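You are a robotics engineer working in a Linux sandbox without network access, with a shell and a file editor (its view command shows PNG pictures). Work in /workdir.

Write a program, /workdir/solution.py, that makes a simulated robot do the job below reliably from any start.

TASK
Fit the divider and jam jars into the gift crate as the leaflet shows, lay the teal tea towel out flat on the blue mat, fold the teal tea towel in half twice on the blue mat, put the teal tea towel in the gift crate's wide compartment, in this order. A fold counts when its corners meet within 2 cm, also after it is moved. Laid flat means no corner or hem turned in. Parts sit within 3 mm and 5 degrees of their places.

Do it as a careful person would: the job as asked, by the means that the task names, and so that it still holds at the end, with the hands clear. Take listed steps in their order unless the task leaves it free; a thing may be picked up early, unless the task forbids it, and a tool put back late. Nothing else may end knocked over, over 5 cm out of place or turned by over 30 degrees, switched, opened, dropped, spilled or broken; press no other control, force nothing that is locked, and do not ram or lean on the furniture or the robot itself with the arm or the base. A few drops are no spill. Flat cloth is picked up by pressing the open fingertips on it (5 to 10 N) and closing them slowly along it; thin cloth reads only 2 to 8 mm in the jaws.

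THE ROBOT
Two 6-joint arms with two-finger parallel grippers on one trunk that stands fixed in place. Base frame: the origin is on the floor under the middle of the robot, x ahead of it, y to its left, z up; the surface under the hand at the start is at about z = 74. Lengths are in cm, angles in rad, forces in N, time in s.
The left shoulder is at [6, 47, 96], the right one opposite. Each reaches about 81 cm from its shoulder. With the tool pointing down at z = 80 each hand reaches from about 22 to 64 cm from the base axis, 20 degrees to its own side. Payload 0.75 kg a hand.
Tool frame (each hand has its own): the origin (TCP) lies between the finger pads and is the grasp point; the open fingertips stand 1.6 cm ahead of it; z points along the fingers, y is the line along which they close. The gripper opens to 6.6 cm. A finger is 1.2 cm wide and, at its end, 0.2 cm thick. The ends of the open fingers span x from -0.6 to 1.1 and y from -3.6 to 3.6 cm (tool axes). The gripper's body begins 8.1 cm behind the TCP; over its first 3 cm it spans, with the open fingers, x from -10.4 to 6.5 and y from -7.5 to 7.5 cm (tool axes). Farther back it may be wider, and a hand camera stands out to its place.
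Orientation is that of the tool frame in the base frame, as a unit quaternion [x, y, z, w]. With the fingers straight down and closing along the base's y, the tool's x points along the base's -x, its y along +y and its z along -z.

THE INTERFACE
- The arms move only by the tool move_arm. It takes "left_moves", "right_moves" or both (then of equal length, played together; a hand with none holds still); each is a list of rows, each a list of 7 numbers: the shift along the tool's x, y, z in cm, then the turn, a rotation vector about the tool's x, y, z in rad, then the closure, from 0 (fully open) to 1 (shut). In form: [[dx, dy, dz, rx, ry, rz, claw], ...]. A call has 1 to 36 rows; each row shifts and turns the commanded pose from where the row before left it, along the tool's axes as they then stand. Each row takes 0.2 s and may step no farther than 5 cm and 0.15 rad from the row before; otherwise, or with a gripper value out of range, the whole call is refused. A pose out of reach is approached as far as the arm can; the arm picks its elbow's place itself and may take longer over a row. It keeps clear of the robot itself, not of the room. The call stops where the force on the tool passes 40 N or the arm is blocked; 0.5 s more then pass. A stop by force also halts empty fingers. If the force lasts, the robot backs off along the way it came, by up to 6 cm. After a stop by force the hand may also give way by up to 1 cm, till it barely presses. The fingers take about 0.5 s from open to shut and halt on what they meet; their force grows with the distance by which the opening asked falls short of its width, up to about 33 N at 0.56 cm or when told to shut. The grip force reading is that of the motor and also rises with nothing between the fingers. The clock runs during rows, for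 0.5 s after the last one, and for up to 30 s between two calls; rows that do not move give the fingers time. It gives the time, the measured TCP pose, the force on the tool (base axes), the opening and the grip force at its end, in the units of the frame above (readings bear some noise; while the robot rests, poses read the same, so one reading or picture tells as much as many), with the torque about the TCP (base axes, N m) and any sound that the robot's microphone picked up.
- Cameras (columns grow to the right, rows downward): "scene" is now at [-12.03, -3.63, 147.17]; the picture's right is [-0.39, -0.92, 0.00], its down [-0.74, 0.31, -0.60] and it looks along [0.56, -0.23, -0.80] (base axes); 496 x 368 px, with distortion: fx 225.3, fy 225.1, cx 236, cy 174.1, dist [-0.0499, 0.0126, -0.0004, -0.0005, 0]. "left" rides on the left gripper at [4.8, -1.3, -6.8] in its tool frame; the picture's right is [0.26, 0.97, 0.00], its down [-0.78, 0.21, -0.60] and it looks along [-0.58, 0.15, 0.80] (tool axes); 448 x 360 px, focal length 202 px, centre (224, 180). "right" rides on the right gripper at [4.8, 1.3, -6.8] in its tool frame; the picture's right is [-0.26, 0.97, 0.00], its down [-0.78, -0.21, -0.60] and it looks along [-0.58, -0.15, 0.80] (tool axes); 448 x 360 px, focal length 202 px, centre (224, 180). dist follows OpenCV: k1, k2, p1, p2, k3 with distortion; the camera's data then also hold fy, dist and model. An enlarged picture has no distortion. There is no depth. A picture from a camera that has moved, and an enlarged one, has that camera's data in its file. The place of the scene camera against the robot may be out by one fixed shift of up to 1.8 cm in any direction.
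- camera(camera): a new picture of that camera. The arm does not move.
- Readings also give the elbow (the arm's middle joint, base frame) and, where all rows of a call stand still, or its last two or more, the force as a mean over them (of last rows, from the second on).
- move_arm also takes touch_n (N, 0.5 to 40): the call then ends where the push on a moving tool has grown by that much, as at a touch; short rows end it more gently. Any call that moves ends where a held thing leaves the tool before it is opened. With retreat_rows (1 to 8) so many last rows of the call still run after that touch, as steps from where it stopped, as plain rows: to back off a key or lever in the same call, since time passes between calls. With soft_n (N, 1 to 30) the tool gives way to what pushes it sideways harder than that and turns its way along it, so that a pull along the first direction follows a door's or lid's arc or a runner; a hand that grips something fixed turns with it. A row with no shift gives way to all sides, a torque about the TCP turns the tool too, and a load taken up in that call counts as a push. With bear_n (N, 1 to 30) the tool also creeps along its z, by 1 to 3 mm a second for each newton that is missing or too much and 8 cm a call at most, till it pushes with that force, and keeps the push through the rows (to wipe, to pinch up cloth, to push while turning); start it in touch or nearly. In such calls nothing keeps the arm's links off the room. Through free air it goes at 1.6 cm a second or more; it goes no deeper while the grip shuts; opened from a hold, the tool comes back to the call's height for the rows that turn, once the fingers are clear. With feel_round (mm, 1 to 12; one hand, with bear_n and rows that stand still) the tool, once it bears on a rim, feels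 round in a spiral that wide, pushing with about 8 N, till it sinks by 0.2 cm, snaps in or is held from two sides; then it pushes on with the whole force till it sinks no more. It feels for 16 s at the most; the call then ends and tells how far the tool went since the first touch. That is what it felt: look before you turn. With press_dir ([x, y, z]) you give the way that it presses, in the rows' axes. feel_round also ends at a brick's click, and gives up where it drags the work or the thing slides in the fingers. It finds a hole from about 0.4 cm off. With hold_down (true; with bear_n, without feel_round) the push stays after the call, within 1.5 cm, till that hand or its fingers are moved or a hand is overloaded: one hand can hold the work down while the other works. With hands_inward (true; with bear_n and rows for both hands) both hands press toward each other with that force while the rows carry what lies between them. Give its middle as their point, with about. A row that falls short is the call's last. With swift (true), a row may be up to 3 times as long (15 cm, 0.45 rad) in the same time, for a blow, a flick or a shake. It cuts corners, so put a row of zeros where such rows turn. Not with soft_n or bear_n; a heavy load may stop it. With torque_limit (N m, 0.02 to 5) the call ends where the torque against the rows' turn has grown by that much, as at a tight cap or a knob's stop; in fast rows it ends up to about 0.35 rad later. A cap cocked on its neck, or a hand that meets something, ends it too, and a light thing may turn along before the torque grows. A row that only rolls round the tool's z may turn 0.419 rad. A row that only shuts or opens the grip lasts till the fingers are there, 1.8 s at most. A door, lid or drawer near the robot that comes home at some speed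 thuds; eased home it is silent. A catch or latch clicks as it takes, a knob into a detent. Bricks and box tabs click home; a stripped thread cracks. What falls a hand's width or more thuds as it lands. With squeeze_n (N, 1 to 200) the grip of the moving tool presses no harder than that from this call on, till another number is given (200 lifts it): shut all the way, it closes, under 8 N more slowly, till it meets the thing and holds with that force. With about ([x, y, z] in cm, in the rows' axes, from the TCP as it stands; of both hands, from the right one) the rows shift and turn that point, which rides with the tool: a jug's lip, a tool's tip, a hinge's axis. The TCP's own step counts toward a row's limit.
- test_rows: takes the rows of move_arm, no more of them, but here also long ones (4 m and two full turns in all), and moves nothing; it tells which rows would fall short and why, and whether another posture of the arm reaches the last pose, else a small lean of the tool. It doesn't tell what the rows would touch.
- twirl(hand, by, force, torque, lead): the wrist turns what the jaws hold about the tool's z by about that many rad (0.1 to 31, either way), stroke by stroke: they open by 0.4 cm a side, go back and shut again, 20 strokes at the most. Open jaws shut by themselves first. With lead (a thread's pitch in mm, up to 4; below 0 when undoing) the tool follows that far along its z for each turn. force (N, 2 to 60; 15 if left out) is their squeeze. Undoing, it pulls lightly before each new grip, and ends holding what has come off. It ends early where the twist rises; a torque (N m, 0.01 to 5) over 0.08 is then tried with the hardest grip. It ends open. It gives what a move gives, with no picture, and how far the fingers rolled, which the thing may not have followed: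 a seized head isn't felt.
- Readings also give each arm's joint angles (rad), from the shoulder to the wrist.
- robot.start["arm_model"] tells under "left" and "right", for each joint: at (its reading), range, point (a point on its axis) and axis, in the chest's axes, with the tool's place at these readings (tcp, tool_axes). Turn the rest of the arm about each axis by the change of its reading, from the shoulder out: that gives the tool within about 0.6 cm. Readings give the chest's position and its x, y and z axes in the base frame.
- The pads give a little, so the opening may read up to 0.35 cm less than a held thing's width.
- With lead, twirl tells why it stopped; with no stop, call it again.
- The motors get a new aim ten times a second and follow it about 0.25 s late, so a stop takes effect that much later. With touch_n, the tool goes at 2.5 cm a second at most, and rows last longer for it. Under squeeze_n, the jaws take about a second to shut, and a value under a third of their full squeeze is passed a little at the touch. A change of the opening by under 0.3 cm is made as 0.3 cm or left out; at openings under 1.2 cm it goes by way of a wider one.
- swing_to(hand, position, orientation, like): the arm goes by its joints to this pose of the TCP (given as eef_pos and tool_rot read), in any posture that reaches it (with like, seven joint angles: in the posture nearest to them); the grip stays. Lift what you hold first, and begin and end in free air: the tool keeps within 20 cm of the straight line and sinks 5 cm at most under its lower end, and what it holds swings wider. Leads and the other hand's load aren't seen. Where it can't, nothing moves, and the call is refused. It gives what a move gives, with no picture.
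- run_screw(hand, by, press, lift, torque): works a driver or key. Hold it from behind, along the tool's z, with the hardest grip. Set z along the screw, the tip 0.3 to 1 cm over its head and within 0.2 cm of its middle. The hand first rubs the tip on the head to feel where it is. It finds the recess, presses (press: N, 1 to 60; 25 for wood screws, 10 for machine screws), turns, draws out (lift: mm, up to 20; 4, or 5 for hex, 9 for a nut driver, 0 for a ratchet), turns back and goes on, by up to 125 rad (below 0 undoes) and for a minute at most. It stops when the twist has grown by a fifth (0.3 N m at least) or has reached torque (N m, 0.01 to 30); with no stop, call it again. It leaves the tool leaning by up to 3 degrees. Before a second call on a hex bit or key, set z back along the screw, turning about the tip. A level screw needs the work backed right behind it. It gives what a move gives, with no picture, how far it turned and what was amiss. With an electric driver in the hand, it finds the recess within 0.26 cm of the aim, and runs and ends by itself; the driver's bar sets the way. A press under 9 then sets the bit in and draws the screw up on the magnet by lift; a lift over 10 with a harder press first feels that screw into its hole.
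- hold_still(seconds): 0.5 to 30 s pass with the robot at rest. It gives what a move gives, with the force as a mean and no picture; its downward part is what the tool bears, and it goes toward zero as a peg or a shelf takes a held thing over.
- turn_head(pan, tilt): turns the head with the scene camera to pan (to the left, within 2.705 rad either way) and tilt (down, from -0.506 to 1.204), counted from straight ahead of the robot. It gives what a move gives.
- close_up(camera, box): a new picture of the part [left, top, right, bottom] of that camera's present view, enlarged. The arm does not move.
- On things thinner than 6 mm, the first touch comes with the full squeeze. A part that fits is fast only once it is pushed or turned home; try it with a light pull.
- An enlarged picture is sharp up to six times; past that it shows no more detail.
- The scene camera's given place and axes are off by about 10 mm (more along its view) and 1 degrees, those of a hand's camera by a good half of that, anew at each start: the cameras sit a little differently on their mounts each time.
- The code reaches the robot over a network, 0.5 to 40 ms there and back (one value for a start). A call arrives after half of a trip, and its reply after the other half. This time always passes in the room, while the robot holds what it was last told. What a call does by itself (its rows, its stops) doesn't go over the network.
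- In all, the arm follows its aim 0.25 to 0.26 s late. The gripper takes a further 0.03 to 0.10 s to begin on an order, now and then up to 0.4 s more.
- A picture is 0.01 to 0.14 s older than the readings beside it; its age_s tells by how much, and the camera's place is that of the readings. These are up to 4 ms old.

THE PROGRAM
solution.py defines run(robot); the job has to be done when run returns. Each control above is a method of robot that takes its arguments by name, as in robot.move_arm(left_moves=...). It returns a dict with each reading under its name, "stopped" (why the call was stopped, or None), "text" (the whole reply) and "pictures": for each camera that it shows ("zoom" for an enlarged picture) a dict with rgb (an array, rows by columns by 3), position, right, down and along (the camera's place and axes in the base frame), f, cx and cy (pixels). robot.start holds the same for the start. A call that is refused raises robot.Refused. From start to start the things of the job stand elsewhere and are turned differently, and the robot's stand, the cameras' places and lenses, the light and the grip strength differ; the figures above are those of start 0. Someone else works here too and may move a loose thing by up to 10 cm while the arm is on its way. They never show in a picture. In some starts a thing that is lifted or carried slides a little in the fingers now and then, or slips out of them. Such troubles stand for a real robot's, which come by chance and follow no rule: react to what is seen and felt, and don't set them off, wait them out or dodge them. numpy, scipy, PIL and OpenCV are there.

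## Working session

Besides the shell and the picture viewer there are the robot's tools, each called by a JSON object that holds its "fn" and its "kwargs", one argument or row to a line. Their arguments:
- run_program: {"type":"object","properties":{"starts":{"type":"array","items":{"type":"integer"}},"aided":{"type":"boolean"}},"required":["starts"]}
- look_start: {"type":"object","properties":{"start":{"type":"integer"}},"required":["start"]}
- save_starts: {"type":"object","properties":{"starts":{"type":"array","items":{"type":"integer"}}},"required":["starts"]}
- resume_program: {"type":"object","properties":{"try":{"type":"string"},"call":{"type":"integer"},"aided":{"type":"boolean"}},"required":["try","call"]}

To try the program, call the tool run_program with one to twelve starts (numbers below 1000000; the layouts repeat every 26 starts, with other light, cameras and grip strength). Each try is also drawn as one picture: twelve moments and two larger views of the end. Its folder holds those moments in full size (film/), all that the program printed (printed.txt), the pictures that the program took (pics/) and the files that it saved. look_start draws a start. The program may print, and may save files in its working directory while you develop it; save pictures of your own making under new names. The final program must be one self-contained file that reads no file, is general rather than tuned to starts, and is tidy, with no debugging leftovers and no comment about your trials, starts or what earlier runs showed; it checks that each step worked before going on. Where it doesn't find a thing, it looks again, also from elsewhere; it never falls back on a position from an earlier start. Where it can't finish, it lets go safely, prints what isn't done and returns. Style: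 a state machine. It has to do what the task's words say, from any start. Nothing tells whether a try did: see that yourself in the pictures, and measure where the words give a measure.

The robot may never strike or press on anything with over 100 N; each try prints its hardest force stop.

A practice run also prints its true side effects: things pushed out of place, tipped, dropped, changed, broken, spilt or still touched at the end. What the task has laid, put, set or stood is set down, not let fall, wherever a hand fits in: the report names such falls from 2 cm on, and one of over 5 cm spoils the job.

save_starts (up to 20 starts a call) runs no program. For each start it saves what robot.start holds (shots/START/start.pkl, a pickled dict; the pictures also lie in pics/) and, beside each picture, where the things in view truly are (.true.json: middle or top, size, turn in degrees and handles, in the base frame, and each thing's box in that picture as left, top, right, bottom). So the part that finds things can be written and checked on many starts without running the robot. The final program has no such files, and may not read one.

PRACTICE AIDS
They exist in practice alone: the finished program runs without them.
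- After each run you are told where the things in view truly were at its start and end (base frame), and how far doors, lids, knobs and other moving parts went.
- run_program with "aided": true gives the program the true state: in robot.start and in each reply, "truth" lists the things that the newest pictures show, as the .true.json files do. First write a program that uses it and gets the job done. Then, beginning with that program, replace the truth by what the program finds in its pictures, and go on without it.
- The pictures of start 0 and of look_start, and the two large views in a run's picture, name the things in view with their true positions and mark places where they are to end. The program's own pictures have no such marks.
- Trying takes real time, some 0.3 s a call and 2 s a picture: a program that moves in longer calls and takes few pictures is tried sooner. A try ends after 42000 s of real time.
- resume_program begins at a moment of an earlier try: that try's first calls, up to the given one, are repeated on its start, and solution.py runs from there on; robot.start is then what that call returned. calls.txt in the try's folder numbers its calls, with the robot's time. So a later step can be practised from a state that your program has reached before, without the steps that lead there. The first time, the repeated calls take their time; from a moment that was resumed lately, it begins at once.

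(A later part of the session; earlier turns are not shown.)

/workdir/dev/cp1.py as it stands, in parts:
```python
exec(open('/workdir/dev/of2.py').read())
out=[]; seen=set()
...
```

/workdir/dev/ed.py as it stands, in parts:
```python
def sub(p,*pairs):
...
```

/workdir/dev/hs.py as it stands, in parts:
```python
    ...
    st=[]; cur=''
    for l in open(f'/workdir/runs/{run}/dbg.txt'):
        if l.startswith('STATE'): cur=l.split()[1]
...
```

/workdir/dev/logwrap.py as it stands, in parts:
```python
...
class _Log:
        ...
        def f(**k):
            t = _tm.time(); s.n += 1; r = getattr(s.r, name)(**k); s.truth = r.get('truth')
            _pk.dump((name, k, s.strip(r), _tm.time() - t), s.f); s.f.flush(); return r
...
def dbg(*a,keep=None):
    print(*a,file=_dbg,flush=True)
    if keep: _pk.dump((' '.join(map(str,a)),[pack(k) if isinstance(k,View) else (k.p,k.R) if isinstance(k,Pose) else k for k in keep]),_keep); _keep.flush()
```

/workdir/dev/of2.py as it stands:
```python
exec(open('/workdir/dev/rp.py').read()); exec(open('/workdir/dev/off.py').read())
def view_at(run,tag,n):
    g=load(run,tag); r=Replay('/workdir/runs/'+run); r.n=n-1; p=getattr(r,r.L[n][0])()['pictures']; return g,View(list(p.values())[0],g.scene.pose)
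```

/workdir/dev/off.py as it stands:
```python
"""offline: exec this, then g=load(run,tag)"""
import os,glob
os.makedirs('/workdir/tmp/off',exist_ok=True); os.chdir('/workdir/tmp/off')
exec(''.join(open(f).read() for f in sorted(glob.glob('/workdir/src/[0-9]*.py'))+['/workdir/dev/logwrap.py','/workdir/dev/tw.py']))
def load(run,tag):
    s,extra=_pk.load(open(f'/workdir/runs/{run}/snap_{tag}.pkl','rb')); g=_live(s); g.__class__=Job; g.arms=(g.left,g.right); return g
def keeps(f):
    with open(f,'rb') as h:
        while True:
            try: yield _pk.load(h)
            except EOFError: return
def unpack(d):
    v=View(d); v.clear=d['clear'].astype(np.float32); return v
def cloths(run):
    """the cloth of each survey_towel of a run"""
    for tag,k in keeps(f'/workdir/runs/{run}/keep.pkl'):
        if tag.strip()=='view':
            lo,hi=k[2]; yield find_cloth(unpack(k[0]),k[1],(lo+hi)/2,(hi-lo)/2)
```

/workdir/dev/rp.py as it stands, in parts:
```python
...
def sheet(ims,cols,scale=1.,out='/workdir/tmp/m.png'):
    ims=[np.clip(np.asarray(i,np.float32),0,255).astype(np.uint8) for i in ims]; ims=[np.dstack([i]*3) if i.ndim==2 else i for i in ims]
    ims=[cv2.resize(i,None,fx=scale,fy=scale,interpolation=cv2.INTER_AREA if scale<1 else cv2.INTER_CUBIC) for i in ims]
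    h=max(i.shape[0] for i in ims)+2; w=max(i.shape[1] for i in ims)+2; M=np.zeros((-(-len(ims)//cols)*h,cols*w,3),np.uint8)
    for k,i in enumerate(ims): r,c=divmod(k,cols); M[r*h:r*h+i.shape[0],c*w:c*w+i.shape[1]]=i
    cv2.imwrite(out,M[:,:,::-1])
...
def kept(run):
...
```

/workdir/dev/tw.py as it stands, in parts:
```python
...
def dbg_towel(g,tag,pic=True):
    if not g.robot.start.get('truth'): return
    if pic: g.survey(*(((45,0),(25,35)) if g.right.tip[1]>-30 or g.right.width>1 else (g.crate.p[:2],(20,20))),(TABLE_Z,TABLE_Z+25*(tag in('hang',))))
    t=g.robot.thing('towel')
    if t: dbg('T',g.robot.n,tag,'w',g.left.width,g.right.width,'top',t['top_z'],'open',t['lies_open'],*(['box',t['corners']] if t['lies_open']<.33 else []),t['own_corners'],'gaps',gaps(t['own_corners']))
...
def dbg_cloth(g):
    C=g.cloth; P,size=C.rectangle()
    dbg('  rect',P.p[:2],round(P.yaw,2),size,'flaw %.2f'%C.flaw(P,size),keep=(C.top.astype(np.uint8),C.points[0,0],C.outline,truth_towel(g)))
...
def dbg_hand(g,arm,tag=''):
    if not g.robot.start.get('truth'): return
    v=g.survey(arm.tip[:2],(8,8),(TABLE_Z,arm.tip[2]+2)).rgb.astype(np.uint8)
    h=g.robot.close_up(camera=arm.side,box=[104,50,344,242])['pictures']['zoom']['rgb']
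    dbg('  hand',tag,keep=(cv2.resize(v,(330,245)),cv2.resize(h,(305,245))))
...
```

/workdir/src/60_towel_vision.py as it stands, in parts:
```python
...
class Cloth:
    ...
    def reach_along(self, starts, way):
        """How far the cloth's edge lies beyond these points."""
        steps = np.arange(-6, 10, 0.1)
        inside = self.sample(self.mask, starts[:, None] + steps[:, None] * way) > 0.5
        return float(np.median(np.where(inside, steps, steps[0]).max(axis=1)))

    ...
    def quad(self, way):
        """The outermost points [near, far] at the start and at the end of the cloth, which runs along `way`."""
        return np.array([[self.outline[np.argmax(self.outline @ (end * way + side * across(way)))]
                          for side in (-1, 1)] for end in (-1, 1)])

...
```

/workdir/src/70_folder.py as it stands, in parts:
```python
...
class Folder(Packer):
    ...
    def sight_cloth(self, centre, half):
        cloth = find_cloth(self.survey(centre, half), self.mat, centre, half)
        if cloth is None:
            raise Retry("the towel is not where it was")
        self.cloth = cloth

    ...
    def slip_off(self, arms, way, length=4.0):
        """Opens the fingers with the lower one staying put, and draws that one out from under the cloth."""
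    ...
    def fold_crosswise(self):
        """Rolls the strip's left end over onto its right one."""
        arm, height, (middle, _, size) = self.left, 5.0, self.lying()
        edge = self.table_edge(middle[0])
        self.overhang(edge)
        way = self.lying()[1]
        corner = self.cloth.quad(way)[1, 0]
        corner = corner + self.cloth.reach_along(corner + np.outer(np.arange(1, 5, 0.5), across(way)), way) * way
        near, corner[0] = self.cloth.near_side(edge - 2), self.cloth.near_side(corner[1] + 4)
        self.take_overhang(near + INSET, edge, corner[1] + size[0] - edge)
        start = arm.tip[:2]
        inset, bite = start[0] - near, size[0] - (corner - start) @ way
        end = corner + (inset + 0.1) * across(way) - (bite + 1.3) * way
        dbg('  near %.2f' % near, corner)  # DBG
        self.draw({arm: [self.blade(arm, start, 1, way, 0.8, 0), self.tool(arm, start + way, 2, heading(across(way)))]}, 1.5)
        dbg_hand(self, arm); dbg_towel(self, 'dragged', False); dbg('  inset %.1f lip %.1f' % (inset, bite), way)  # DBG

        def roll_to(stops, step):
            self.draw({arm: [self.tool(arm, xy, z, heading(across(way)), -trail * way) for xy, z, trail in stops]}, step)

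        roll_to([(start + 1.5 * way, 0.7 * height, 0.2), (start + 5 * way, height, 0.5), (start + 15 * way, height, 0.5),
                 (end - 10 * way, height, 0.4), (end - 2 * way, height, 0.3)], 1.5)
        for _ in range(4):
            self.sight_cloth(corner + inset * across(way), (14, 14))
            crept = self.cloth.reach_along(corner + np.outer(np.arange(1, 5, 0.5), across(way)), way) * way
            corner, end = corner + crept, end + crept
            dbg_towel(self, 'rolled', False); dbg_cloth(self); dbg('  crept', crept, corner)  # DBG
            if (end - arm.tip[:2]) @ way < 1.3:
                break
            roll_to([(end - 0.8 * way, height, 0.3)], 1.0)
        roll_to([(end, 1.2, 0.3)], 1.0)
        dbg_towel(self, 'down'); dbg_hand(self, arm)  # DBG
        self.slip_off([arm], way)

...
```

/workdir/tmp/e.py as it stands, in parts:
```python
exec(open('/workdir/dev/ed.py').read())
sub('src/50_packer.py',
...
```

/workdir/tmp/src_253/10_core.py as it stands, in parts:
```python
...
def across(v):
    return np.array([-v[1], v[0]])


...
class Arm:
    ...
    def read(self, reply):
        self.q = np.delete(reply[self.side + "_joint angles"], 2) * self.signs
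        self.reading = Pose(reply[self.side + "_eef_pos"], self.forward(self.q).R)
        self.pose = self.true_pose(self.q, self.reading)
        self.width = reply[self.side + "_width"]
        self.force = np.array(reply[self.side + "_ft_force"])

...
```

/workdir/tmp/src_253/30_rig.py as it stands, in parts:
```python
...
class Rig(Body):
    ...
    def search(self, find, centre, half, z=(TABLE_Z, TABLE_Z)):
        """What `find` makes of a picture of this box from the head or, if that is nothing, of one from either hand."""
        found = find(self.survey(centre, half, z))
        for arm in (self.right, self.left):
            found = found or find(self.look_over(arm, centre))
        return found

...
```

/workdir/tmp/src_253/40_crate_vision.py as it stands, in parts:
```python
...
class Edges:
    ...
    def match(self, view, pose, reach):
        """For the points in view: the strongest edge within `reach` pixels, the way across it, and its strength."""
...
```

```bash
cd /workdir; for s in 81 76 86; do echo == $s; sed -n '/STATE second_fold/,/STATE \(put\|slide\)/p' runs/263_start$s/dbg.txt | grep -v "hand\|SNAP\|view\|strayed" | sed 's/box \[\[[^]]*\], \[[^]]*\], \[[^]]*\], \[[^]]*\]\]//' | cut -c1-150; done
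```

```text
== 81
STATE second_fold 334
pinch left 1.47 [ 0.4  -0.69  0.22] lean 0.00
T 344 over w 3.98 2.49 top 75.2 open 0.51 [[29.5, 41.7, 72.5], [29.6, 42.1, 73.4], [30.4, -3.1, 74.3], [29.7, -3.1, 74.1]] gaps [1.0, 0.7]
  rect [37.98 19.32] 1.58 [44.65 16.75] flaw 0.77
  edge 39.85 [45.05 -6.95] [29.95 41.49 45.66 41.31 29.76 -2.79 46.38 -2.94]
pinch 0.25 [35.47 41.15 74.02] jut 2.8
T 348 held w 0.25 2.49 top 75.2 open 0.51 [[29.8, 42.6, 73.7], [29.8, 42.5, 74.3], [30.3, -3.0, 74.3], [29.6, -3.0, 74.1]] gaps [0.6, 0.7]
  near 29.56 [29.91 -2.99]
T 351 dragged w 0.25 2.49 top 77.7 open 0.51 [[29.8, 41.1, 77.5], [29.8, 40.5, 77.6], [30.3, -2.8, 74.3], [29.6, -2.7, 74.1]] gaps [0.6, 0.7]
  inset 5.9 lip 1.6 [ 0.01 -1.  ]
T 353 rolled w 0.25 2.49 top 80.7 open 0.27  [[30.2, 2.9, 79.9], [30.3, 0.5, 79.6], [30.3, -2.8, 74.3], [29.6, -2.8, 74.1]] gaps [2.4, 0.7, 8.2, 6.2, 
  rect [37.67  4.15] -0.01 [15.92 13.88] flaw 5.50
  crept [-0.   0.2] [29.91 -2.79]
T 355 rolled w 0.25 2.49 top 81.5 open 0.25  [[30.4, 1.7, 80.5], [30.4, -0.2, 80.5], [30.3, -2.8, 74.3], [29.6, -2.8, 74.1]] gaps [1.9, 0.7, 7.9, 6.7,
  rect [38.26  4.31] -0.0 [17.09 13.97] flaw 5.09
  crept [ 0.   -0.05] [29.91 -2.84]
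T 357 down w 0.25 2.49 top 77.0 open 0.25  [[31.0, 2.2, 76.4], [30.8, 0.3, 77.0], [30.3, -3.4, 74.3], [29.6, -3.3, 74.1]] gaps [2.0, 0.7, 6.1, 4.6, 6.
STATE check_towel 361
T 364 see w 2.53 2.49 top 76.2 open 0.26  [[30.9, -5.2, 74.3], [30.8, -5.2, 74.1], [30.3, -3.4, 74.3], [29.6, -3.4, 74.1]] gaps [0.2, 0.7, 2.2, 1.9, 1
  rect [38.2   6.82] 1.62 [23.02 17.25] flaw 0.93
  edges [16.3 17.5] [22.4 22.9] 0.9
STATE put_away 364
== 76
STATE second_fold 313
pinch left 1.52 [ 0.36 -0.74  0.13] lean 0.00
T 323 over w 4.02 2.54 top 75.4 open 0.51 [[29.5, 41.8, 72.6], [29.5, 42.1, 73.0], [30.0, -2.8, 74.3], [29.9, -3.1, 74.1]] gaps [0.5, 0.4]
  rect [38.02 18.59] 1.58 [43.42 16.98] flaw 1.66
  edge 39.79 [45.03 -7.01] [29.93 40.46 44.21 40.16 29.99 -3.04 46.59 -2.94]
pinch 0.23 [35.34 41.21 74.01] jut 2.8
T 327 held w 0.23 2.54 top 75.4 open 0.51 [[29.6, 42.6, 73.8], [29.6, 42.7, 74.1], [30.0, -2.8, 74.3], [29.9, -3.1, 74.1]] gaps [0.3, 0.4]
  near 29.43 [29.62 -3.14]
T 330 dragged w 0.23 2.54 top 77.9 open 0.49 [[29.6, 41.2, 77.2], [29.7, 41.0, 77.4], [30.0, -2.5, 74.3], [29.9, -2.8, 74.1]] gaps [0.3, 0.4]
  inset 5.9 lip 1.4 [ 0.01 -1.  ]
T 332 rolled w 0.23 2.54 top 80.6 open 0.27  [[29.7, 1.2, 78.7], [29.7, 0.4, 79.5], [30.0, -2.5, 74.3], [29.9, -2.8, 74.1]] gaps [1.1, 0.4, 6.1, 6.0, 
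  rect [37.66  4.15] 0.01 [15.96 13.67] flaw 5.84
  crept [-0.    0.35] [29.61 -2.79]
T 334 rolled w 0.23 2.54 top 81.3 open 0.26  [[29.8, 0.2, 79.4], [29.8, -0.6, 80.3], [30.0, -2.5, 74.3], [29.9, -2.8, 74.1]] gaps [1.2, 0.4, 6.1, 6.3,
  rect [37.93  4.31] 0.01 [16.52 14.04] flaw 4.86
  crept [-0.  0.] [29.61 -2.79]
T 336 down w 0.23 2.54 top 77.9 open 0.25  [[30.7, 1.4, 77.9], [30.6, 0.9, 77.7], [30.0, -2.5, 74.4], [29.9, -2.8, 74.1]] gaps [0.5, 0.4, 5.7, 4.8, 5.
STATE check_towel 340
T 343 see w 2.46 2.54 top 76.4 open 0.27  [[30.0, -3.1, 76.4], [29.6, -4.7, 74.1], [29.7, -3.0, 74.3], [29.6, -3.4, 74.1]] gaps [2.8, 0.5, 2.4, 1.7, 2
  rect [37.84  6.82] 1.58 [23.24 16.76] flaw 1.16
  edges [15.9 17.4] [22.8 22.7] 1.2
STATE put_away 343
== 86
STATE second_fold 318
pinch left 1.44 [ 0.18 -0.97  0.14] lean 0.00
T 328 over w 4.0 2.52 top 75.5 open 0.5 [[29.5, 42.2, 72.6], [29.3, 42.2, 73.1], [29.3, -2.8, 74.3], [29.2, -2.7, 74.1]] gaps [0.5, 0.2]
  rect [37.54 19.81] 1.57 [44.97 16.94] flaw 1.37
  edge 40.09 [45.09 -6.71] [29.68 41.23 45.34 42.9  29.43 -2.38 45.76 -2.6 ]
pinch 0.26 [34.85 41.28 74.07] jut 2.8
T 332 held w 0.26 2.52 top 75.5 open 0.5 [[29.5, 42.8, 73.9], [29.3, 42.6, 74.1], [29.3, -2.8, 74.3], [29.2, -2.7, 74.1]] gaps [0.3, 0.2]
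  near 29.14 [28.99 -2.58]
T 335 dragged w 0.26 2.52 top 77.8 open 0.49 [[29.4, 41.1, 77.5], [29.3, 41.1, 77.3], [29.3, -1.5, 74.3], [29.2, -1.5, 74.1]] gaps [0.2, 0.2]
  inset 5.7 lip 1.6 [ 0. -1.]
T 337 rolled w 0.26 2.52 top 80.7 open 0.26  [[28.9, 1.9, 79.9], [28.8, 1.3, 79.4], [29.3, -1.4, 74.3], [29.2, -1.4, 74.1]] gaps [0.8, 0.2, 6.7, 5.8, 
  rect [37.88  5.15] 0.01 [17.57 12.67] flaw 4.99
  crept [-0.   1.3] [28.98 -1.28]
T 339 down w 0.26 2.52 top 77.5 open 0.26  [[29.5, 0.1, 77.0], [29.3, -0.5, 76.0], [29.3, -1.3, 74.3], [29.2, -1.3, 74.1]] gaps [1.2, 0.2, 3.2, 1.9, 3
STATE check_towel 343
T 346 see w 2.52 2.52 top 75.8 open 0.26  [[28.9, -1.1, 74.6], [28.8, -1.0, 74.4], [29.2, -1.2, 74.3], [29.1, -1.2, 74.1]] gaps [0.2, 0.2, 0.5, 0.5, 0
  rect [37.23 10.04] 1.57 [22.29 16.92] flaw 0.36
  edges [16.3 16.3] [22.2 21.6] 0.4
STATE slide_back 346
```

```bash
cd /workdir; cat > dev/hd.py <<'E'
# hd.py 'regex of the line before' cols scale RUN... : the hand pictures that follow matching lines in second_fold
import sys,re
A=sys.argv[1:]
exec(open('/workdir/dev/of2.py').read())
ims=[]
for run in A[3:]:
    L=open(f'/workdir/runs/{run}/dbg.txt').read().split('\n'); K=[k for k in kept('/workdir/runs/'+run) if 'hand' in str(k[0])[:12]]
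    n=-1; st='second_fold'; want=False
    for l in L:
        if l.startswith('STATE'): st=l.split()[1]
        if st=='second_fold' and re.search(A[0],l): want=True
        if l.startswith('  hand'):
            n+=1
            if want:
                im=np.hstack(K[n][1]).copy(); cv2.putText(im,run,(3,14),0,.5,(255,0,0),2); ims.append(im); want=False
sheet(ims,int(A[1]),float(A[2]))
E
sed -n 1,12p dev/hv.py | cut -c1-200; python3 dev/hd.py ' down ' 2 0.95 263_start81 263_start76 263_start84 253_start64 263_start86 263_start83
```

```text
"""hv.py RUNPREFIX [cols] [scale] [slice]: pictures kept by dbg_hand"""
exec(open('/workdir/dev/rp.py').read())
ims=[]
for run in sorted(glob.glob('/workdir/runs/%s'%(sys.argv[1]+'*'*('start' not in sys.argv[1])))):
    row=[]
    for tag,k in kept(run):
        if 'hand' not in tag: continue
        im=np.ascontiguousarray(np.hstack(k)); cv2.putText(im,run.split('start')[1]+' %d'%len(row)+tag[6:],(3,14),0,.5,(0,0,255),2); row.append(im)
    ims+=eval('row[%s]'%sys.argv[4]) if len(sys.argv)>4 else row
sheet(ims,int(sys.argv[2]) if len(sys.argv)>2 else 3,float(sys.argv[3]) if len(sys.argv)>3 else .7)
```

View /workdir/tmp/m.png

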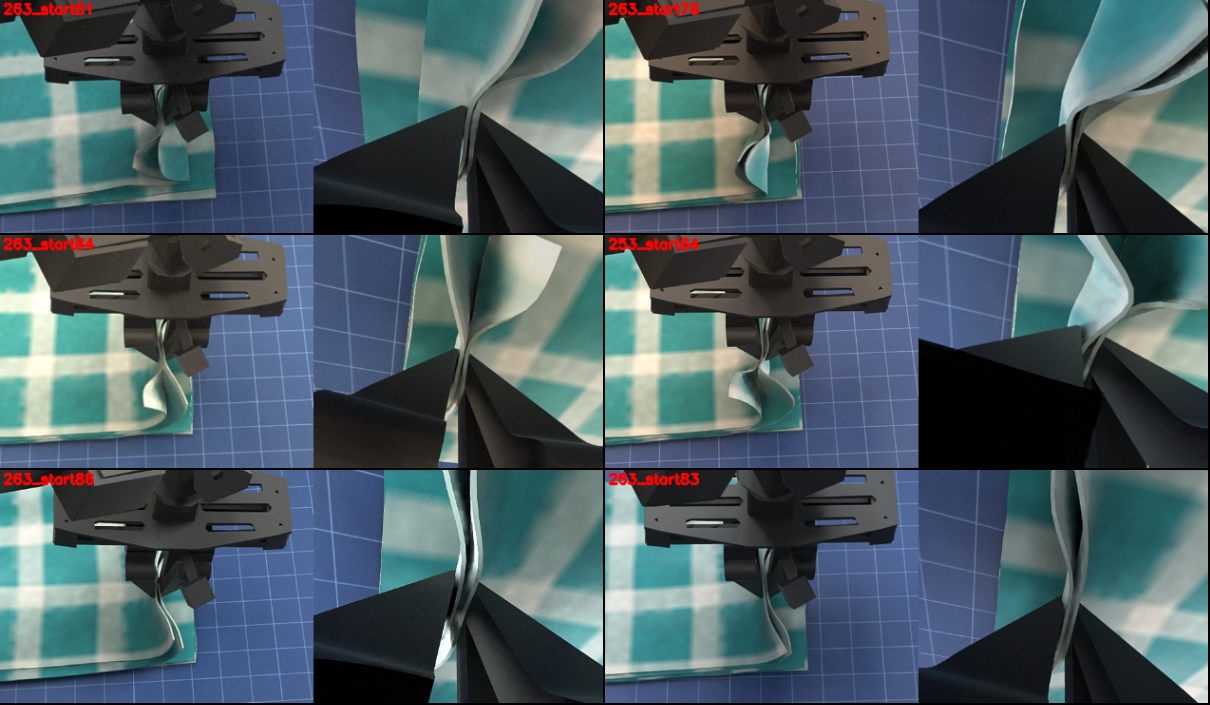

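```bash
cd /workdir; cat > dev/f6.py <<'E'
import glob,re,sys,numpy as np
R=[]
for pat in sys.argv[1:]:
  for d in sorted(glob.glob('/workdir/runs/'+pat+'*')):
    txt=open(d+'/dbg.txt').read()
    if ' dragged ' not in txt: continue
    S=[]
    for l in txt[txt.rindex(' dragged ')-8:].split('\n'):
        m=re.match(r'T \d+ (\w+) ',l); b=re.findall(r'(\[\[[^\[\]]*\](?:, \[[^\[\]]*\]){3}\])',l)
        if m and b:
            S.append((m.group(1),np.array(eval(b[0])),np.array(eval(b[-1]))))
            if m.group(1)=='see': break
    top=np.argsort(-S[0][2][:,1]); c=S[-1][2]; bot=lambda c:c[top[2:],1].mean()
    R.append((c[top[:2],1].mean()-bot(c),d.split('/')[-1].replace('_start','/'),' '.join('%s %.1f(%.1f)'%(t[0],np.sort(b[:,1])[2:].mean()-bot(c),bot(S[0][2])-bot(c)) for t,b,c in S[1:])))
print('\n'.join('%+.1f %s %s'%r for r in sorted(R)))
E
python3 dev/f6.py 249 253 263
```

```text
-1.8 263/81 r 22.7(0.0) r 21.4(0.0) d 21.2(0.6) s 21.0(0.6)
-1.2 253/64 r 22.4(0.0) r 21.2(0.0) d 21.0(0.1) s 20.9(-0.1)
-1.0 253/70 r 22.2(0.0) r 21.4(0.0) d 21.0(0.0) s 21.0(0.5)
-1.0 263/84 r 22.1(0.0) r 21.5(0.0) d 21.0(0.0) s 21.1(0.0)
-0.9 253/74 r 22.2(0.0) r 21.6(0.0) d 21.2(0.0) s 21.4(1.0)
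-0.9 253/65 r 22.2(-0.2) r 21.7(-0.2) d 21.7(0.0) s 21.7(0.1)
-0.8 253/67 r 22.1(-0.2) r 21.7(-0.2) d 21.8(0.5) s 21.8(0.3)
-0.8 249/60 r 22.4(0.0) r 21.8(0.0) d 21.6(0.0) s 21.7(-0.1)
-0.7 263/76 r 22.4(0.0) r 21.3(0.0) d 21.1(0.0) s 20.8(0.6)
-0.6 253/75 r 22.6(-0.0) r 22.1(-0.0) d 22.0(0.1) s 22.0(-0.1)
-0.6 249/57 r 22.6(0.0) r 22.2(-0.0) d 22.2(0.1) s 22.2(-0.1)
-0.6 263/77 r 22.2(0.0) d 21.8(0.0) s 21.9(-0.2)
-0.5 249/56 r 22.3(-0.1) r 22.2(-0.1) d 22.1(0.0) s 21.9(-0.2)
-0.5 249/63 r 22.4(0.0) d 22.2(0.4) s 22.2(0.3)
-0.4 249/53 r 22.4(-0.1) r 22.0(-0.1) d 21.9(-0.1) s 22.2(1.0)
-0.4 249/58 r 22.2(-0.1) d 22.1(0.1) s 22.2(0.1)
-0.4 249/52 r 22.4(0.0) r 22.2(0.0) d 22.2(0.1) s 22.0(-0.2)
-0.3 249/61 r 22.5(-0.4) r 22.0(-0.4) d 21.9(-0.4) s 21.8(-0.4)
-0.3 253/68 r 22.2(-0.1) r 22.1(-0.1) d 21.8(-0.3) s 21.9(-0.2)
-0.3 263/87 r 22.2(0.0) r 22.1(0.0) d 22.0(0.1) s 22.2(0.6)
-0.2 253/73 r 22.1(0.0) d 21.9(-0.2) s 21.9(-0.2)
-0.2 263/80 r 22.4(0.0) r 22.3(0.0) d 21.9(-0.4) s 22.0(-0.3)
-0.2 253/72 r 22.2(0.0) d 22.2(0.0) s 22.0(-0.1)
+0.1 263/82 r 22.2(0.0) r 21.9(0.0) d 21.9(0.0) s 22.0(0.6)
+0.1 263/86 r 22.2(-0.1) d 22.1(-0.2) s 22.0(-0.3)
+0.2 249/59 r 22.6(0.0) d 22.4(-0.2) s 22.4(-0.2)
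+0.2 263/85 r 22.4(0.0) r 22.4(0.0) d 22.4(0.0) s 22.2(-0.2)
+0.4 253/66 r 22.4(0.0) r 22.4(0.0) d 22.3(-0.1) s 22.1(-0.3)
+0.6 253/71 r 22.6(0.0) r 22.6(0.0) d 22.5(-0.1) s 22.4(-0.1)
+0.6 263/78 r 22.3(-0.0) r 22.2(-0.0) d 22.2(-0.1) s 22.1(-0.1)
+0.6 263/79 r 22.5(-1.0) d 22.5(-1.0) s 22.2(-1.2)
+1.0 263/83 r 22.4(-0.6) r 22.4(-0.6) d 22.4(-0.6) s 21.9(-1.2)
+1.1 249/54 r 22.5(-0.2) d 22.5(-0.2) s 22.4(-0.3)
```

```bash
cd /workdir; python3 - <<'E'
import glob,re,numpy as np
o=[]
for f in sorted(glob.glob('runs/2[0-9][0-9]_*/dbg.txt')):
    t=open(f).read()
    if 'crept' not in t: continue
    t=t[t.rindex('  near '):]
    c=[float(x) for x in re.findall(r'crept \[ *\S+ +(\S+) *\]',t)]
    d=re.search(r' dragged .*(\[\[[^\[\]]*\](?:, \[[^\[\]]*\]){3}\]) gaps',t); r=re.findall(r' rolled .*(\[\[[^\[\]]*\](?:, \[[^\[\]]*\]){3}\]) gaps',t)
    if not d or not r: continue
    d=np.array(eval(d.group(1))); k=np.argsort(d[:,1])[:2]; mv=np.array(eval(r[-1]))[k,1].mean()-d[k,1].mean()
    o.append((f.split('/')[1].replace('_start','/'),c,round(mv,1)))
print(len(o),[x for x in o if abs(x[2])>.45 or any(abs(v)>.45 for v in x[1][1:])]); print(np.sort([x[1][0] for x in o]).round(1))
E
```

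```text
Traceback (most recent call last):
  File "<stdin>", line 6, in <module>
ValueError: substring not found
```

```bash
cd /workdir; python3 - <<'E'
import glob,re,numpy as np
o=[]
for f in sorted(glob.glob('runs/[12][0-9][0-9]_*/dbg.txt')):
    t=open(f).read()
    if 'crept' not in t or '  near ' not in t: continue
    t=t[t.rindex('  near '):]
    c=[float(x) for x in re.findall(r'crept \[ *\S+ +(\S+?) *\]',t)]
    d=re.search(r' dragged .*(\[\[[^\[\]]*\](?:, \[[^\[\]]*\]){3}\]) gaps',t); r=re.findall(r' rolled .*(\[\[[^\[\]]*\](?:, \[[^\[\]]*\]){3}\]) gaps',t)
    if not d or not r: continue
    d=np.array(eval(d.group(1))); k=np.argsort(d[:,1])[:2]; mv=np.array(eval(r[-1]))[k,1].mean()-d[k,1].mean()
    o.append((f.split('/')[1].replace('_start','/'),c,float(round(mv,1))))
print(len(o),[x for x in o if abs(x[2])>.45 or any(abs(v)>.45 for v in x[1][1:])]); print(np.percentile([x[1][0] for x in o],[0,10,25,50,75,90,100]).round(1))
E
```

```text
60 [('215/29', [0.9], 0.7), ('263/79', [1.2], 1.0), ('263/83', [0.8, 0.0], 0.6)]
[0.  0.1 0.4 0.6 0.8 1.  1.6]
```

```bash
cd /workdir; python3 - <<'E'
exec(open('/workdir/dev/ed.py').read())
sub('src/70_folder.py',("(end - 2 * way, height, 0.3)], 1.5)","(end - 4 * way, height, 0.3)], 1.5)"),
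(("        for _ in range(4):\n            self.sight_cloth(corner","        dbg_towel(self, 'down'); dbg_hand(self, arm)  # DBG\n        self.slip_off([arm], way)"),
"""        self.sight_cloth(corner + inset * across(way), (14, 14))
        end = end + self.cloth.reach_along(corner + hem, way) * way
        dbg_towel(self, 'rolled', False); dbg_cloth(self); dbg('  crept', end, arm.tip)  # DBG
        roll_to([(end - 1.5 * way, height, 0.3), (end, 1.2, 0.3)], 1.0)
"""),
("""        corner = self.cloth.quad(way)[1, 0]
        corner = corner + self.cloth.reach_along(corner + np.outer(np.arange(1, 5, 0.5), across(way)), way) * way
""","""        corner, hem = self.cloth.quad(way)[1, 0], np.outer(np.arange(1, 5, 0.5), across(way))
        corner = corner + self.cloth.reach_along(corner + hem, way) * way
"""),
('''"""Rolls the strip's left end over onto its right one."""''','''"""Rolls the strip's left end over onto its right one, which may creep meanwhile and so is sighted again."""'''))
E
bash dev/mk.sh res dev/tw.py; cat > tmp/run <<'E'
263_start76 313 g.visits['put_away']=9 g.visits['slide_back']=9
263_start78 250 g.visits['put_away']=9 g.visits['slide_back']=9
263_start81 334 g.visits['put_away']=9 g.visits['slide_back']=9
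263_start83 269 g.visits['put_away']=9 g.visits['slide_back']=9
263_start84 348 g.visits['put_away']=9 g.visits['slide_back']=9
E
```

```text
(no output)
```

{"fn": "resume_program", "kwargs": {
  "try": "263_start76",
  "call": 313,
  "aided": true
}}

```text
start 76: the program ran to its end; ended at 518 s after 32 calls; force stops 0; side effects: none; picture: runs/264_start76/film.png
truly, at the start (base frame, cm): crate divider middle [42.5, -45.4, 77.0], turned 170.0 degrees; strawberry jam jar middle [30.1, -47.9, 78.0], turned 170.0 degrees; quince jam jar middle [35.7, -53.2, 78.0], turned 170.0 degrees; gooseberry jam jar middle [31.6, -39.0, 78.0], turned 170.0 degrees; rhubarb jam jar middle [38.7, -35.9, 78.0], turned 170.0 degrees; blackberry jam jar middle [37.2, -44.5, 78.0], turned 170.0 degrees; teal tea towel middle [44.4, 20.1, 75.5], its own corners [[58.6, 8.6, 74.1], [65.0, 24.5, 74.1], [26.1, 13.7, 74.1], [36.8, 6.8, 74.1]], 37% lying open; blue mat top [45.0, -7.0, 74.0], turned -90.0 degrees; gift crate middle [40.0, -45.0, 76.1], turned 170.0 degrees
truly, at the end (base frame, cm): crate divider middle [48.0, -46.4, 77.0], turned 170.0 degrees; strawberry jam jar middle [53.4, -36.6, 78.0], turned 176.0 degrees; quince jam jar middle [52.2, -41.9, 78.0], turned 171.0 degrees; gooseberry jam jar middle [51.4, -47.2, 78.0], turned 170.0 degrees; rhubarb jam jar middle [50.5, -52.5, 78.0], turned 170.0 degrees; blackberry jam jar middle [49.6, -57.6, 78.0], turned 170.0 degrees; teal tea towel middle [37.5, 7.6, 74.3], its own corners [[29.9, -2.6, 74.5], [30.4, -3.3, 74.4], [30.0, -3.5, 74.3], [29.9, -3.8, 74.1]], 27% lying open; blue mat top [45.0, -7.0, 74.0], turned -90.0 degrees; gift crate's wide compartment top [36.9,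 -44.6, 74.6], turned 170.0 degrees; gift crate middle [40.5, -45.2, 76.1], turned 170.0 degrees
Not done: put the towel in the crate
```

{"fn": "resume_program", "kwargs": {
  "try": "263_start78",
  "call": 250,
  "aided": true
}}

```text
start 78: the program ran to its end; ended at 409 s after 32 calls; force stops 0; side effects: none; picture: runs/265_start78/film.png
truly, at the start (base frame, cm): crate divider middle [51.5, -46.5, 77.0], turned 170.0 degrees; strawberry jam jar middle [39.1, -49.0, 78.0], turned 170.0 degrees; quince jam jar middle [44.8, -54.3, 78.0], turned 170.0 degrees; gooseberry jam jar middle [40.6, -40.1, 78.0], turned 170.0 degrees; rhubarb jam jar middle [47.7, -37.0, 78.0], turned 170.0 degrees; blackberry jam jar middle [46.2, -45.6, 78.0], turned 170.0 degrees; teal tea towel middle [45.3, 19.8, 75.5], its own corners [[56.1, 5.2, 74.1], [66.2, 19.0, 74.1], [25.9, 18.1, 74.1], [34.6, 8.8, 74.1]], 37% lying open; blue mat top [45.0, -7.0, 74.0], turned -90.0 degrees; gift crate's wide compartment top [45.5, -45.5, 74.6], turned 170.0 degrees; gift crate middle [49.0, -46.1, 76.1], turned 170.0 degrees
truly, at the end (base frame, cm): crate divider middle [56.9, -47.5, 77.0], turned 170.0 degrees; strawberry jam jar middle [62.1, -37.7, 78.0], turned 170.0 degrees; quince jam jar middle [61.3, -43.0, 78.0], turned 170.0 degrees; gooseberry jam jar middle [60.4, -48.3, 78.0], turned 170.0 degrees; rhubarb jam jar middle [59.4, -53.3, 78.0], turned 170.0 degrees; blackberry jam jar middle [58.5, -58.5, 78.0], turned 170.0 degrees; teal tea towel middle [37.8, 8.6, 74.3], its own corners [[29.7, -1.7, 74.5], [29.9, -2.2, 74.4], [30.1, -2.2, 74.3], [30.0, -2.5, 74.1]], 25% lying open; blue mat top [45.0, -7.0, 74.0], turned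 -90.0 degrees; gift crate's wide compartment top [45.8, -45.7, 74.6], turned 170.0 degrees; gift crate middle [49.3, -46.3, 76.1], turned 170.0 degrees
Not done: put the towel in the crate
```

{"fn": "resume_program", "kwargs": {
  "try": "263_start81",
  "call": 334,
  "aided": true
}}

```text
start 81: the program ran to its end; ended at 515 s after 32 calls; force stops 0; side effects: none; picture: runs/266_start81/film.png
truly, at the start (base frame, cm): crate divider middle [41.2, -50.1, 77.0], turned 91.0 degrees; strawberry jam jar middle [36.6, -38.4, 78.0], turned 91.0 degrees; quince jam jar middle [32.4, -44.9, 78.0], turned 91.0 degrees; gooseberry jam jar middle [45.6, -38.2, 78.0], turned 91.0 degrees; rhubarb jam jar middle [50.0, -44.7, 78.0], turned 91.0 degrees; blackberry jam jar middle [41.2, -44.8, 78.0], turned 91.0 degrees; teal tea towel middle [44.6, 17.2, 75.5], its own corners [[54.7, 1.9, 74.1], [65.5, 15.2, 74.1], [25.1, 16.7, 74.1], [33.4, 6.8, 74.1]], 37% lying open; blue mat top [45.0, -7.0, 74.0], turned -90.0 degrees; gift crate's wide compartment top [41.1, -44.0, 74.6], turned 91.0 degrees; gift crate middle [41.2, -47.6, 76.1], turned 91.0 degrees
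truly, at the end (base frame, cm): crate divider middle [41.3, -55.4, 77.0], turned 91.0 degrees; strawberry jam jar middle [52.1, -59.0, 78.0], turned 91.0 degrees; quince jam jar middle [46.8, -58.9, 78.0], turned 91.0 degrees; gooseberry jam jar middle [41.5, -59.0, 78.0], turned 96.0 degrees; rhubarb jam jar middle [36.2, -59.1, 78.0], turned 91.0 degrees; blackberry jam jar middle [30.9, -59.2, 78.0], turned 91.0 degrees; teal tea towel middle [37.5, 8.9, 74.3], its own corners [[29.8, -1.7, 74.8], [30.0, -2.0, 74.4], [30.1, -2.3, 74.3], [29.5, -2.2, 74.1]], 26% lying open; blue mat top [45.0, -7.0, 74.0], turned -90.0 degrees; gift crate's wide compartment top [41.2, -44.3, 74.6], turned 91.0 degrees; gift crate middle [41.2, -47.9, 76.1], turned 91.0 degrees
Not done: put the towel in the crate
```

{"fn": "resume_program", "kwargs": {
  "try": "263_start83",
  "call": 269,
  "aided": true
}}

```text
start 83: the program ran to its end; ended at 438 s after 32 calls; force stops 0; side effects: none; picture: runs/267_start83/film.png
truly, at the start (base frame, cm): crate divider middle [48.3, -49.6, 77.0], turned -99.0 degrees; strawberry jam jar middle [50.9, -62.0, 78.0], turned -99.0 degrees; quince jam jar middle [56.1, -56.3, 78.0], turned -99.0 degrees; gooseberry jam jar middle [42.0, -60.6, 78.0], turned -99.0 degrees; rhubarb jam jar middle [38.8, -53.5, 78.0], turned -99.0 degrees; blackberry jam jar middle [47.5, -54.9, 78.0], turned -99.0 degrees; teal tea towel middle [44.6, 22.6, 75.5], its own corners [[52.3, 6.1, 74.1], [65.0, 17.6, 74.1], [25.3, 25.0, 74.1], [32.0, 13.9, 74.1]], 37% lying open; blue mat top [45.0, -7.0, 74.0], turned -90.0 degrees; gift crate's wide compartment top [47.3, -55.6, 74.6], turned -99.0 degrees; gift crate middle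 [47.9, -52.1, 76.1], turned -99.0 degrees
truly, at the end (base frame, cm): crate divider middle [48.9, -44.4, 77.0], turned -99.0 degrees; strawberry jam jar middle [39.0, -39.1, 78.0], turned -99.0 degrees; quince jam jar middle [44.3, -39.9, 78.0], turned -98.0 degrees; gooseberry jam jar middle [49.6, -40.7, 78.0], turned -98.0 degrees; rhubarb jam jar middle [54.7, -41.6, 78.0], turned -99.0 degrees; blackberry jam jar middle [60.1, -42.4, 78.0], turned -99.0 degrees; teal tea towel middle [38.3, 9.7, 74.4], its own corners [[30.5, -0.5, 74.6], [30.5, -0.6, 74.4], [30.8, -1.5, 74.3], [30.6, -1.7, 74.1]], 27% lying open; blue mat top [45.0, -7.0, 74.0], turned -90.0 degrees; gift crate's wide compartment top [47.3, -55.4, 74.6], turned -99.0 degrees; gift crate middle [47.8, -51.8, 76.1], turned -99.0 degrees
Not done: put the towel in the crate
```

{"fn": "resume_program", "kwargs": {
  "try": "263_start84",
  "call": 348,
  "aided": true
}}

```text
start 84: the program ran to its end; ended at 559 s after 32 calls; force stops 0; side effects: none; picture: runs/268_start84/film.png
truly, at the start (base frame, cm): crate divider middle [43.1, -50.1, 77.0], turned 58.0 degrees; strawberry jam jar middle [45.6, -37.7, 78.0], turned 58.0 degrees; quince jam jar middle [38.5, -40.9, 78.0], turned 58.0 degrees; gooseberry jam jar middle [53.2, -42.6, 78.0], turned 58.0 degrees; rhubarb jam jar middle [53.3, -50.4, 78.0], turned 58.0 degrees; blackberry jam jar middle [45.9, -45.6, 78.0], turned 58.0 degrees; teal tea towel middle [46.9, 21.2, 75.5], its own corners [[56.6, 5.7, 74.1], [67.7, 18.8, 74.1], [27.4, 21.1, 74.1], [35.4, 11.0, 74.1]], 37% lying open; blue mat top [45.0, -7.0, 74.0], turned -90.0 degrees; gift crate's wide compartment top [46.3, -45.0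, 74.6], turned 58.0 degrees; gift crate middle [44.4, -48.0, 76.1], turned 58.0 degrees
truly, at the end (base frame, cm): crate divider middle [40.4, -54.8, 77.0], turned 58.0 degrees; strawberry jam jar middle [47.5, -63.4, 78.0], turned 58.0 degrees; quince jam jar middle [43.0, -60.6, 78.0], turned 58.0 degrees; gooseberry jam jar middle [38.4, -57.9, 78.0], turned 58.0 degrees; rhubarb jam jar middle [34.0, -55.0, 78.0], turned 58.0 degrees; blackberry jam jar middle [29.6, -52.1, 78.0], turned 61.0 degrees; teal tea towel middle [37.7, 6.4, 74.3], its own corners [[29.9, -3.8, 74.6], [30.2, -4.8, 74.4], [30.4, -4.8, 74.3], [30.2, -4.8, 74.1]], 27% lying open; blue mat top [45.0, -7.0, 74.0], turned -90.0 degrees; gift crate's wide compartment top [46.2, -45.3, 74.6], turned 58.0 degrees; gift crate middle [44.3, -48.4, 76.1], turned 58.0 degrees
Not done: put the towel in the crate
```

```bash
cd /workdir; python3 dev/f6.py 264 265 266 267 268; for r in runs/26[4-8]_*; do grep "crept" $r/dbg.txt; grep " see " $r/dbg.txt | tail -1 | sed 's/.*\]\] \[\[/[[/'; done;  python3 dev/hd.py ' down ' 2 0.8 264_start76 265_start78 266_start81 267_start83 268_start84
```

```text
+0.4 265/78 r 22.4(0.0) d 21.9(-0.3) s 22.4(-0.4)
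+0.4 266/81 r 22.9(0.0) d 22.2(-0.3) s 22.5(-0.5)
+0.5 268/84 r 22.2(0.0) d 22.3(0.1) s 22.7(2.3)
+0.7 264/76 r 22.5(0.0) d 22.0(-0.3) s 22.5(0.9)
+1.1 267/83 r 23.8(-0.2) d 22.5(-0.2) s 22.2(-0.5)
  crept [35.94  0.05] [35.86  3.75 79.62]
[[29.9, -2.6, 74.5], [30.4, -3.3, 74.4], [30.0, -3.5, 74.3], [29.9, -3.8, 74.1]] gaps [0.9, 0.4, 1.3, 0.5, 0.9, 0.8]
  crept [35.85 -0.05] [35.78  4.03 79.81]
[[29.7, -1.7, 74.5], [29.9, -2.2, 74.4], [30.1, -2.2, 74.3], [30.0, -2.5, 74.1]] gaps [0.5, 0.4, 0.9, 0.2, 0.7, 0.4]
  crept [35.75  0.01] [35.74  3.95 79.83]
[[29.8, -1.7, 74.8], [30.0, -2.0, 74.4], [30.1, -2.3, 74.3], [29.5, -2.2, 74.1]] gaps [0.5, 0.6, 0.9, 0.3, 0.8, 0.6]
  crept [36.36  1.03] [36.34  4.12 79.27]
[[30.5, -0.5, 74.6], [30.5, -0.6, 74.4], [30.8, -1.5, 74.3], [30.6, -1.7, 74.1]] gaps [0.2, 0.3, 1.3, 1.0, 1.1, 1.1]
  crept [35.43  0.26] [35.65  3.97 79.78]
[[29.9, -3.8, 74.6], [30.2, -4.8, 74.4], [30.4, -4.8, 74.3], [30.2, -4.8, 74.1]] gaps [1.1, 0.3, 1.2, 0.2, 1.2, 0.3]
```

```bash
cd /workdir; python3 - <<'E'
exec(open('/workdir/dev/ed.py').read())
sub('src/70_folder.py',("(bite + 1.3) * way","(bite + 0.9) * way"),("(end - 1.5 * way, height, 0.3)","(end - 1.8 * way, height, 0.3)"))
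E
sed -n '/def fold_crosswise/,/-- stowing/p' src/70_folder.py | grep -v "# DBG"; cat dev/final.sh; ls runs | tail -3
```

```text
    def fold_crosswise(self):
        """Rolls the strip's left end over onto its right one, which may creep meanwhile and so is sighted again."""
        arm, height, (middle, _, size) = self.left, 5.0, self.lying()
        edge = self.table_edge(middle[0])
        self.overhang(edge)
        way = self.lying()[1]
        corner, hem = self.cloth.quad(way)[1, 0], np.outer(np.arange(1, 5, 0.5), across(way))
        corner = corner + self.cloth.reach_along(corner + hem, way) * way
        near, corner[0] = self.cloth.near_side(edge - 2), self.cloth.near_side(corner[1] + 4)
        self.take_overhang(near + INSET, edge, corner[1] + size[0] - edge)
        start = arm.tip[:2]
        inset, bite = start[0] - near, size[0] - (corner - start) @ way
        end = corner + (inset + 0.1) * across(way) - (bite + 0.9) * way
        self.draw({arm: [self.blade(arm, start, 1, way, 0.8, 0), self.tool(arm, start + way, 2, heading(across(way)))]}, 1.5)

        def roll_to(stops, step):
            self.draw({arm: [self.tool(arm, xy, z, heading(across(way)), -trail * way) for xy, z, trail in stops]}, step)

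        roll_to([(start + 1.5 * way, 0.7 * height, 0.2), (start + 5 * way, height, 0.5), (start + 15 * way, height, 0.5),
                 (end - 10 * way, height, 0.4), (end - 4 * way, height, 0.3)], 1.5)
        self.sight_cloth(corner + inset * across(way), (14, 14))
        end = end + self.cloth.reach_along(corner + hem, way) * way
        roll_to([(end - 1.8 * way, height, 0.3), (end, 1.2, 0.3)], 1.0)
        self.slip_off([arm], way)

    # -- stowing
#!/bin/bash
cd /workdir; cat src/[0-9]*.py | grep -v '# DBG' > solution.py; python3 -m py_compile solution.py; grep -n 'dbg\|\.share' solution.py; wc -l solution.py
266_start81
267_start83
268_start84
```

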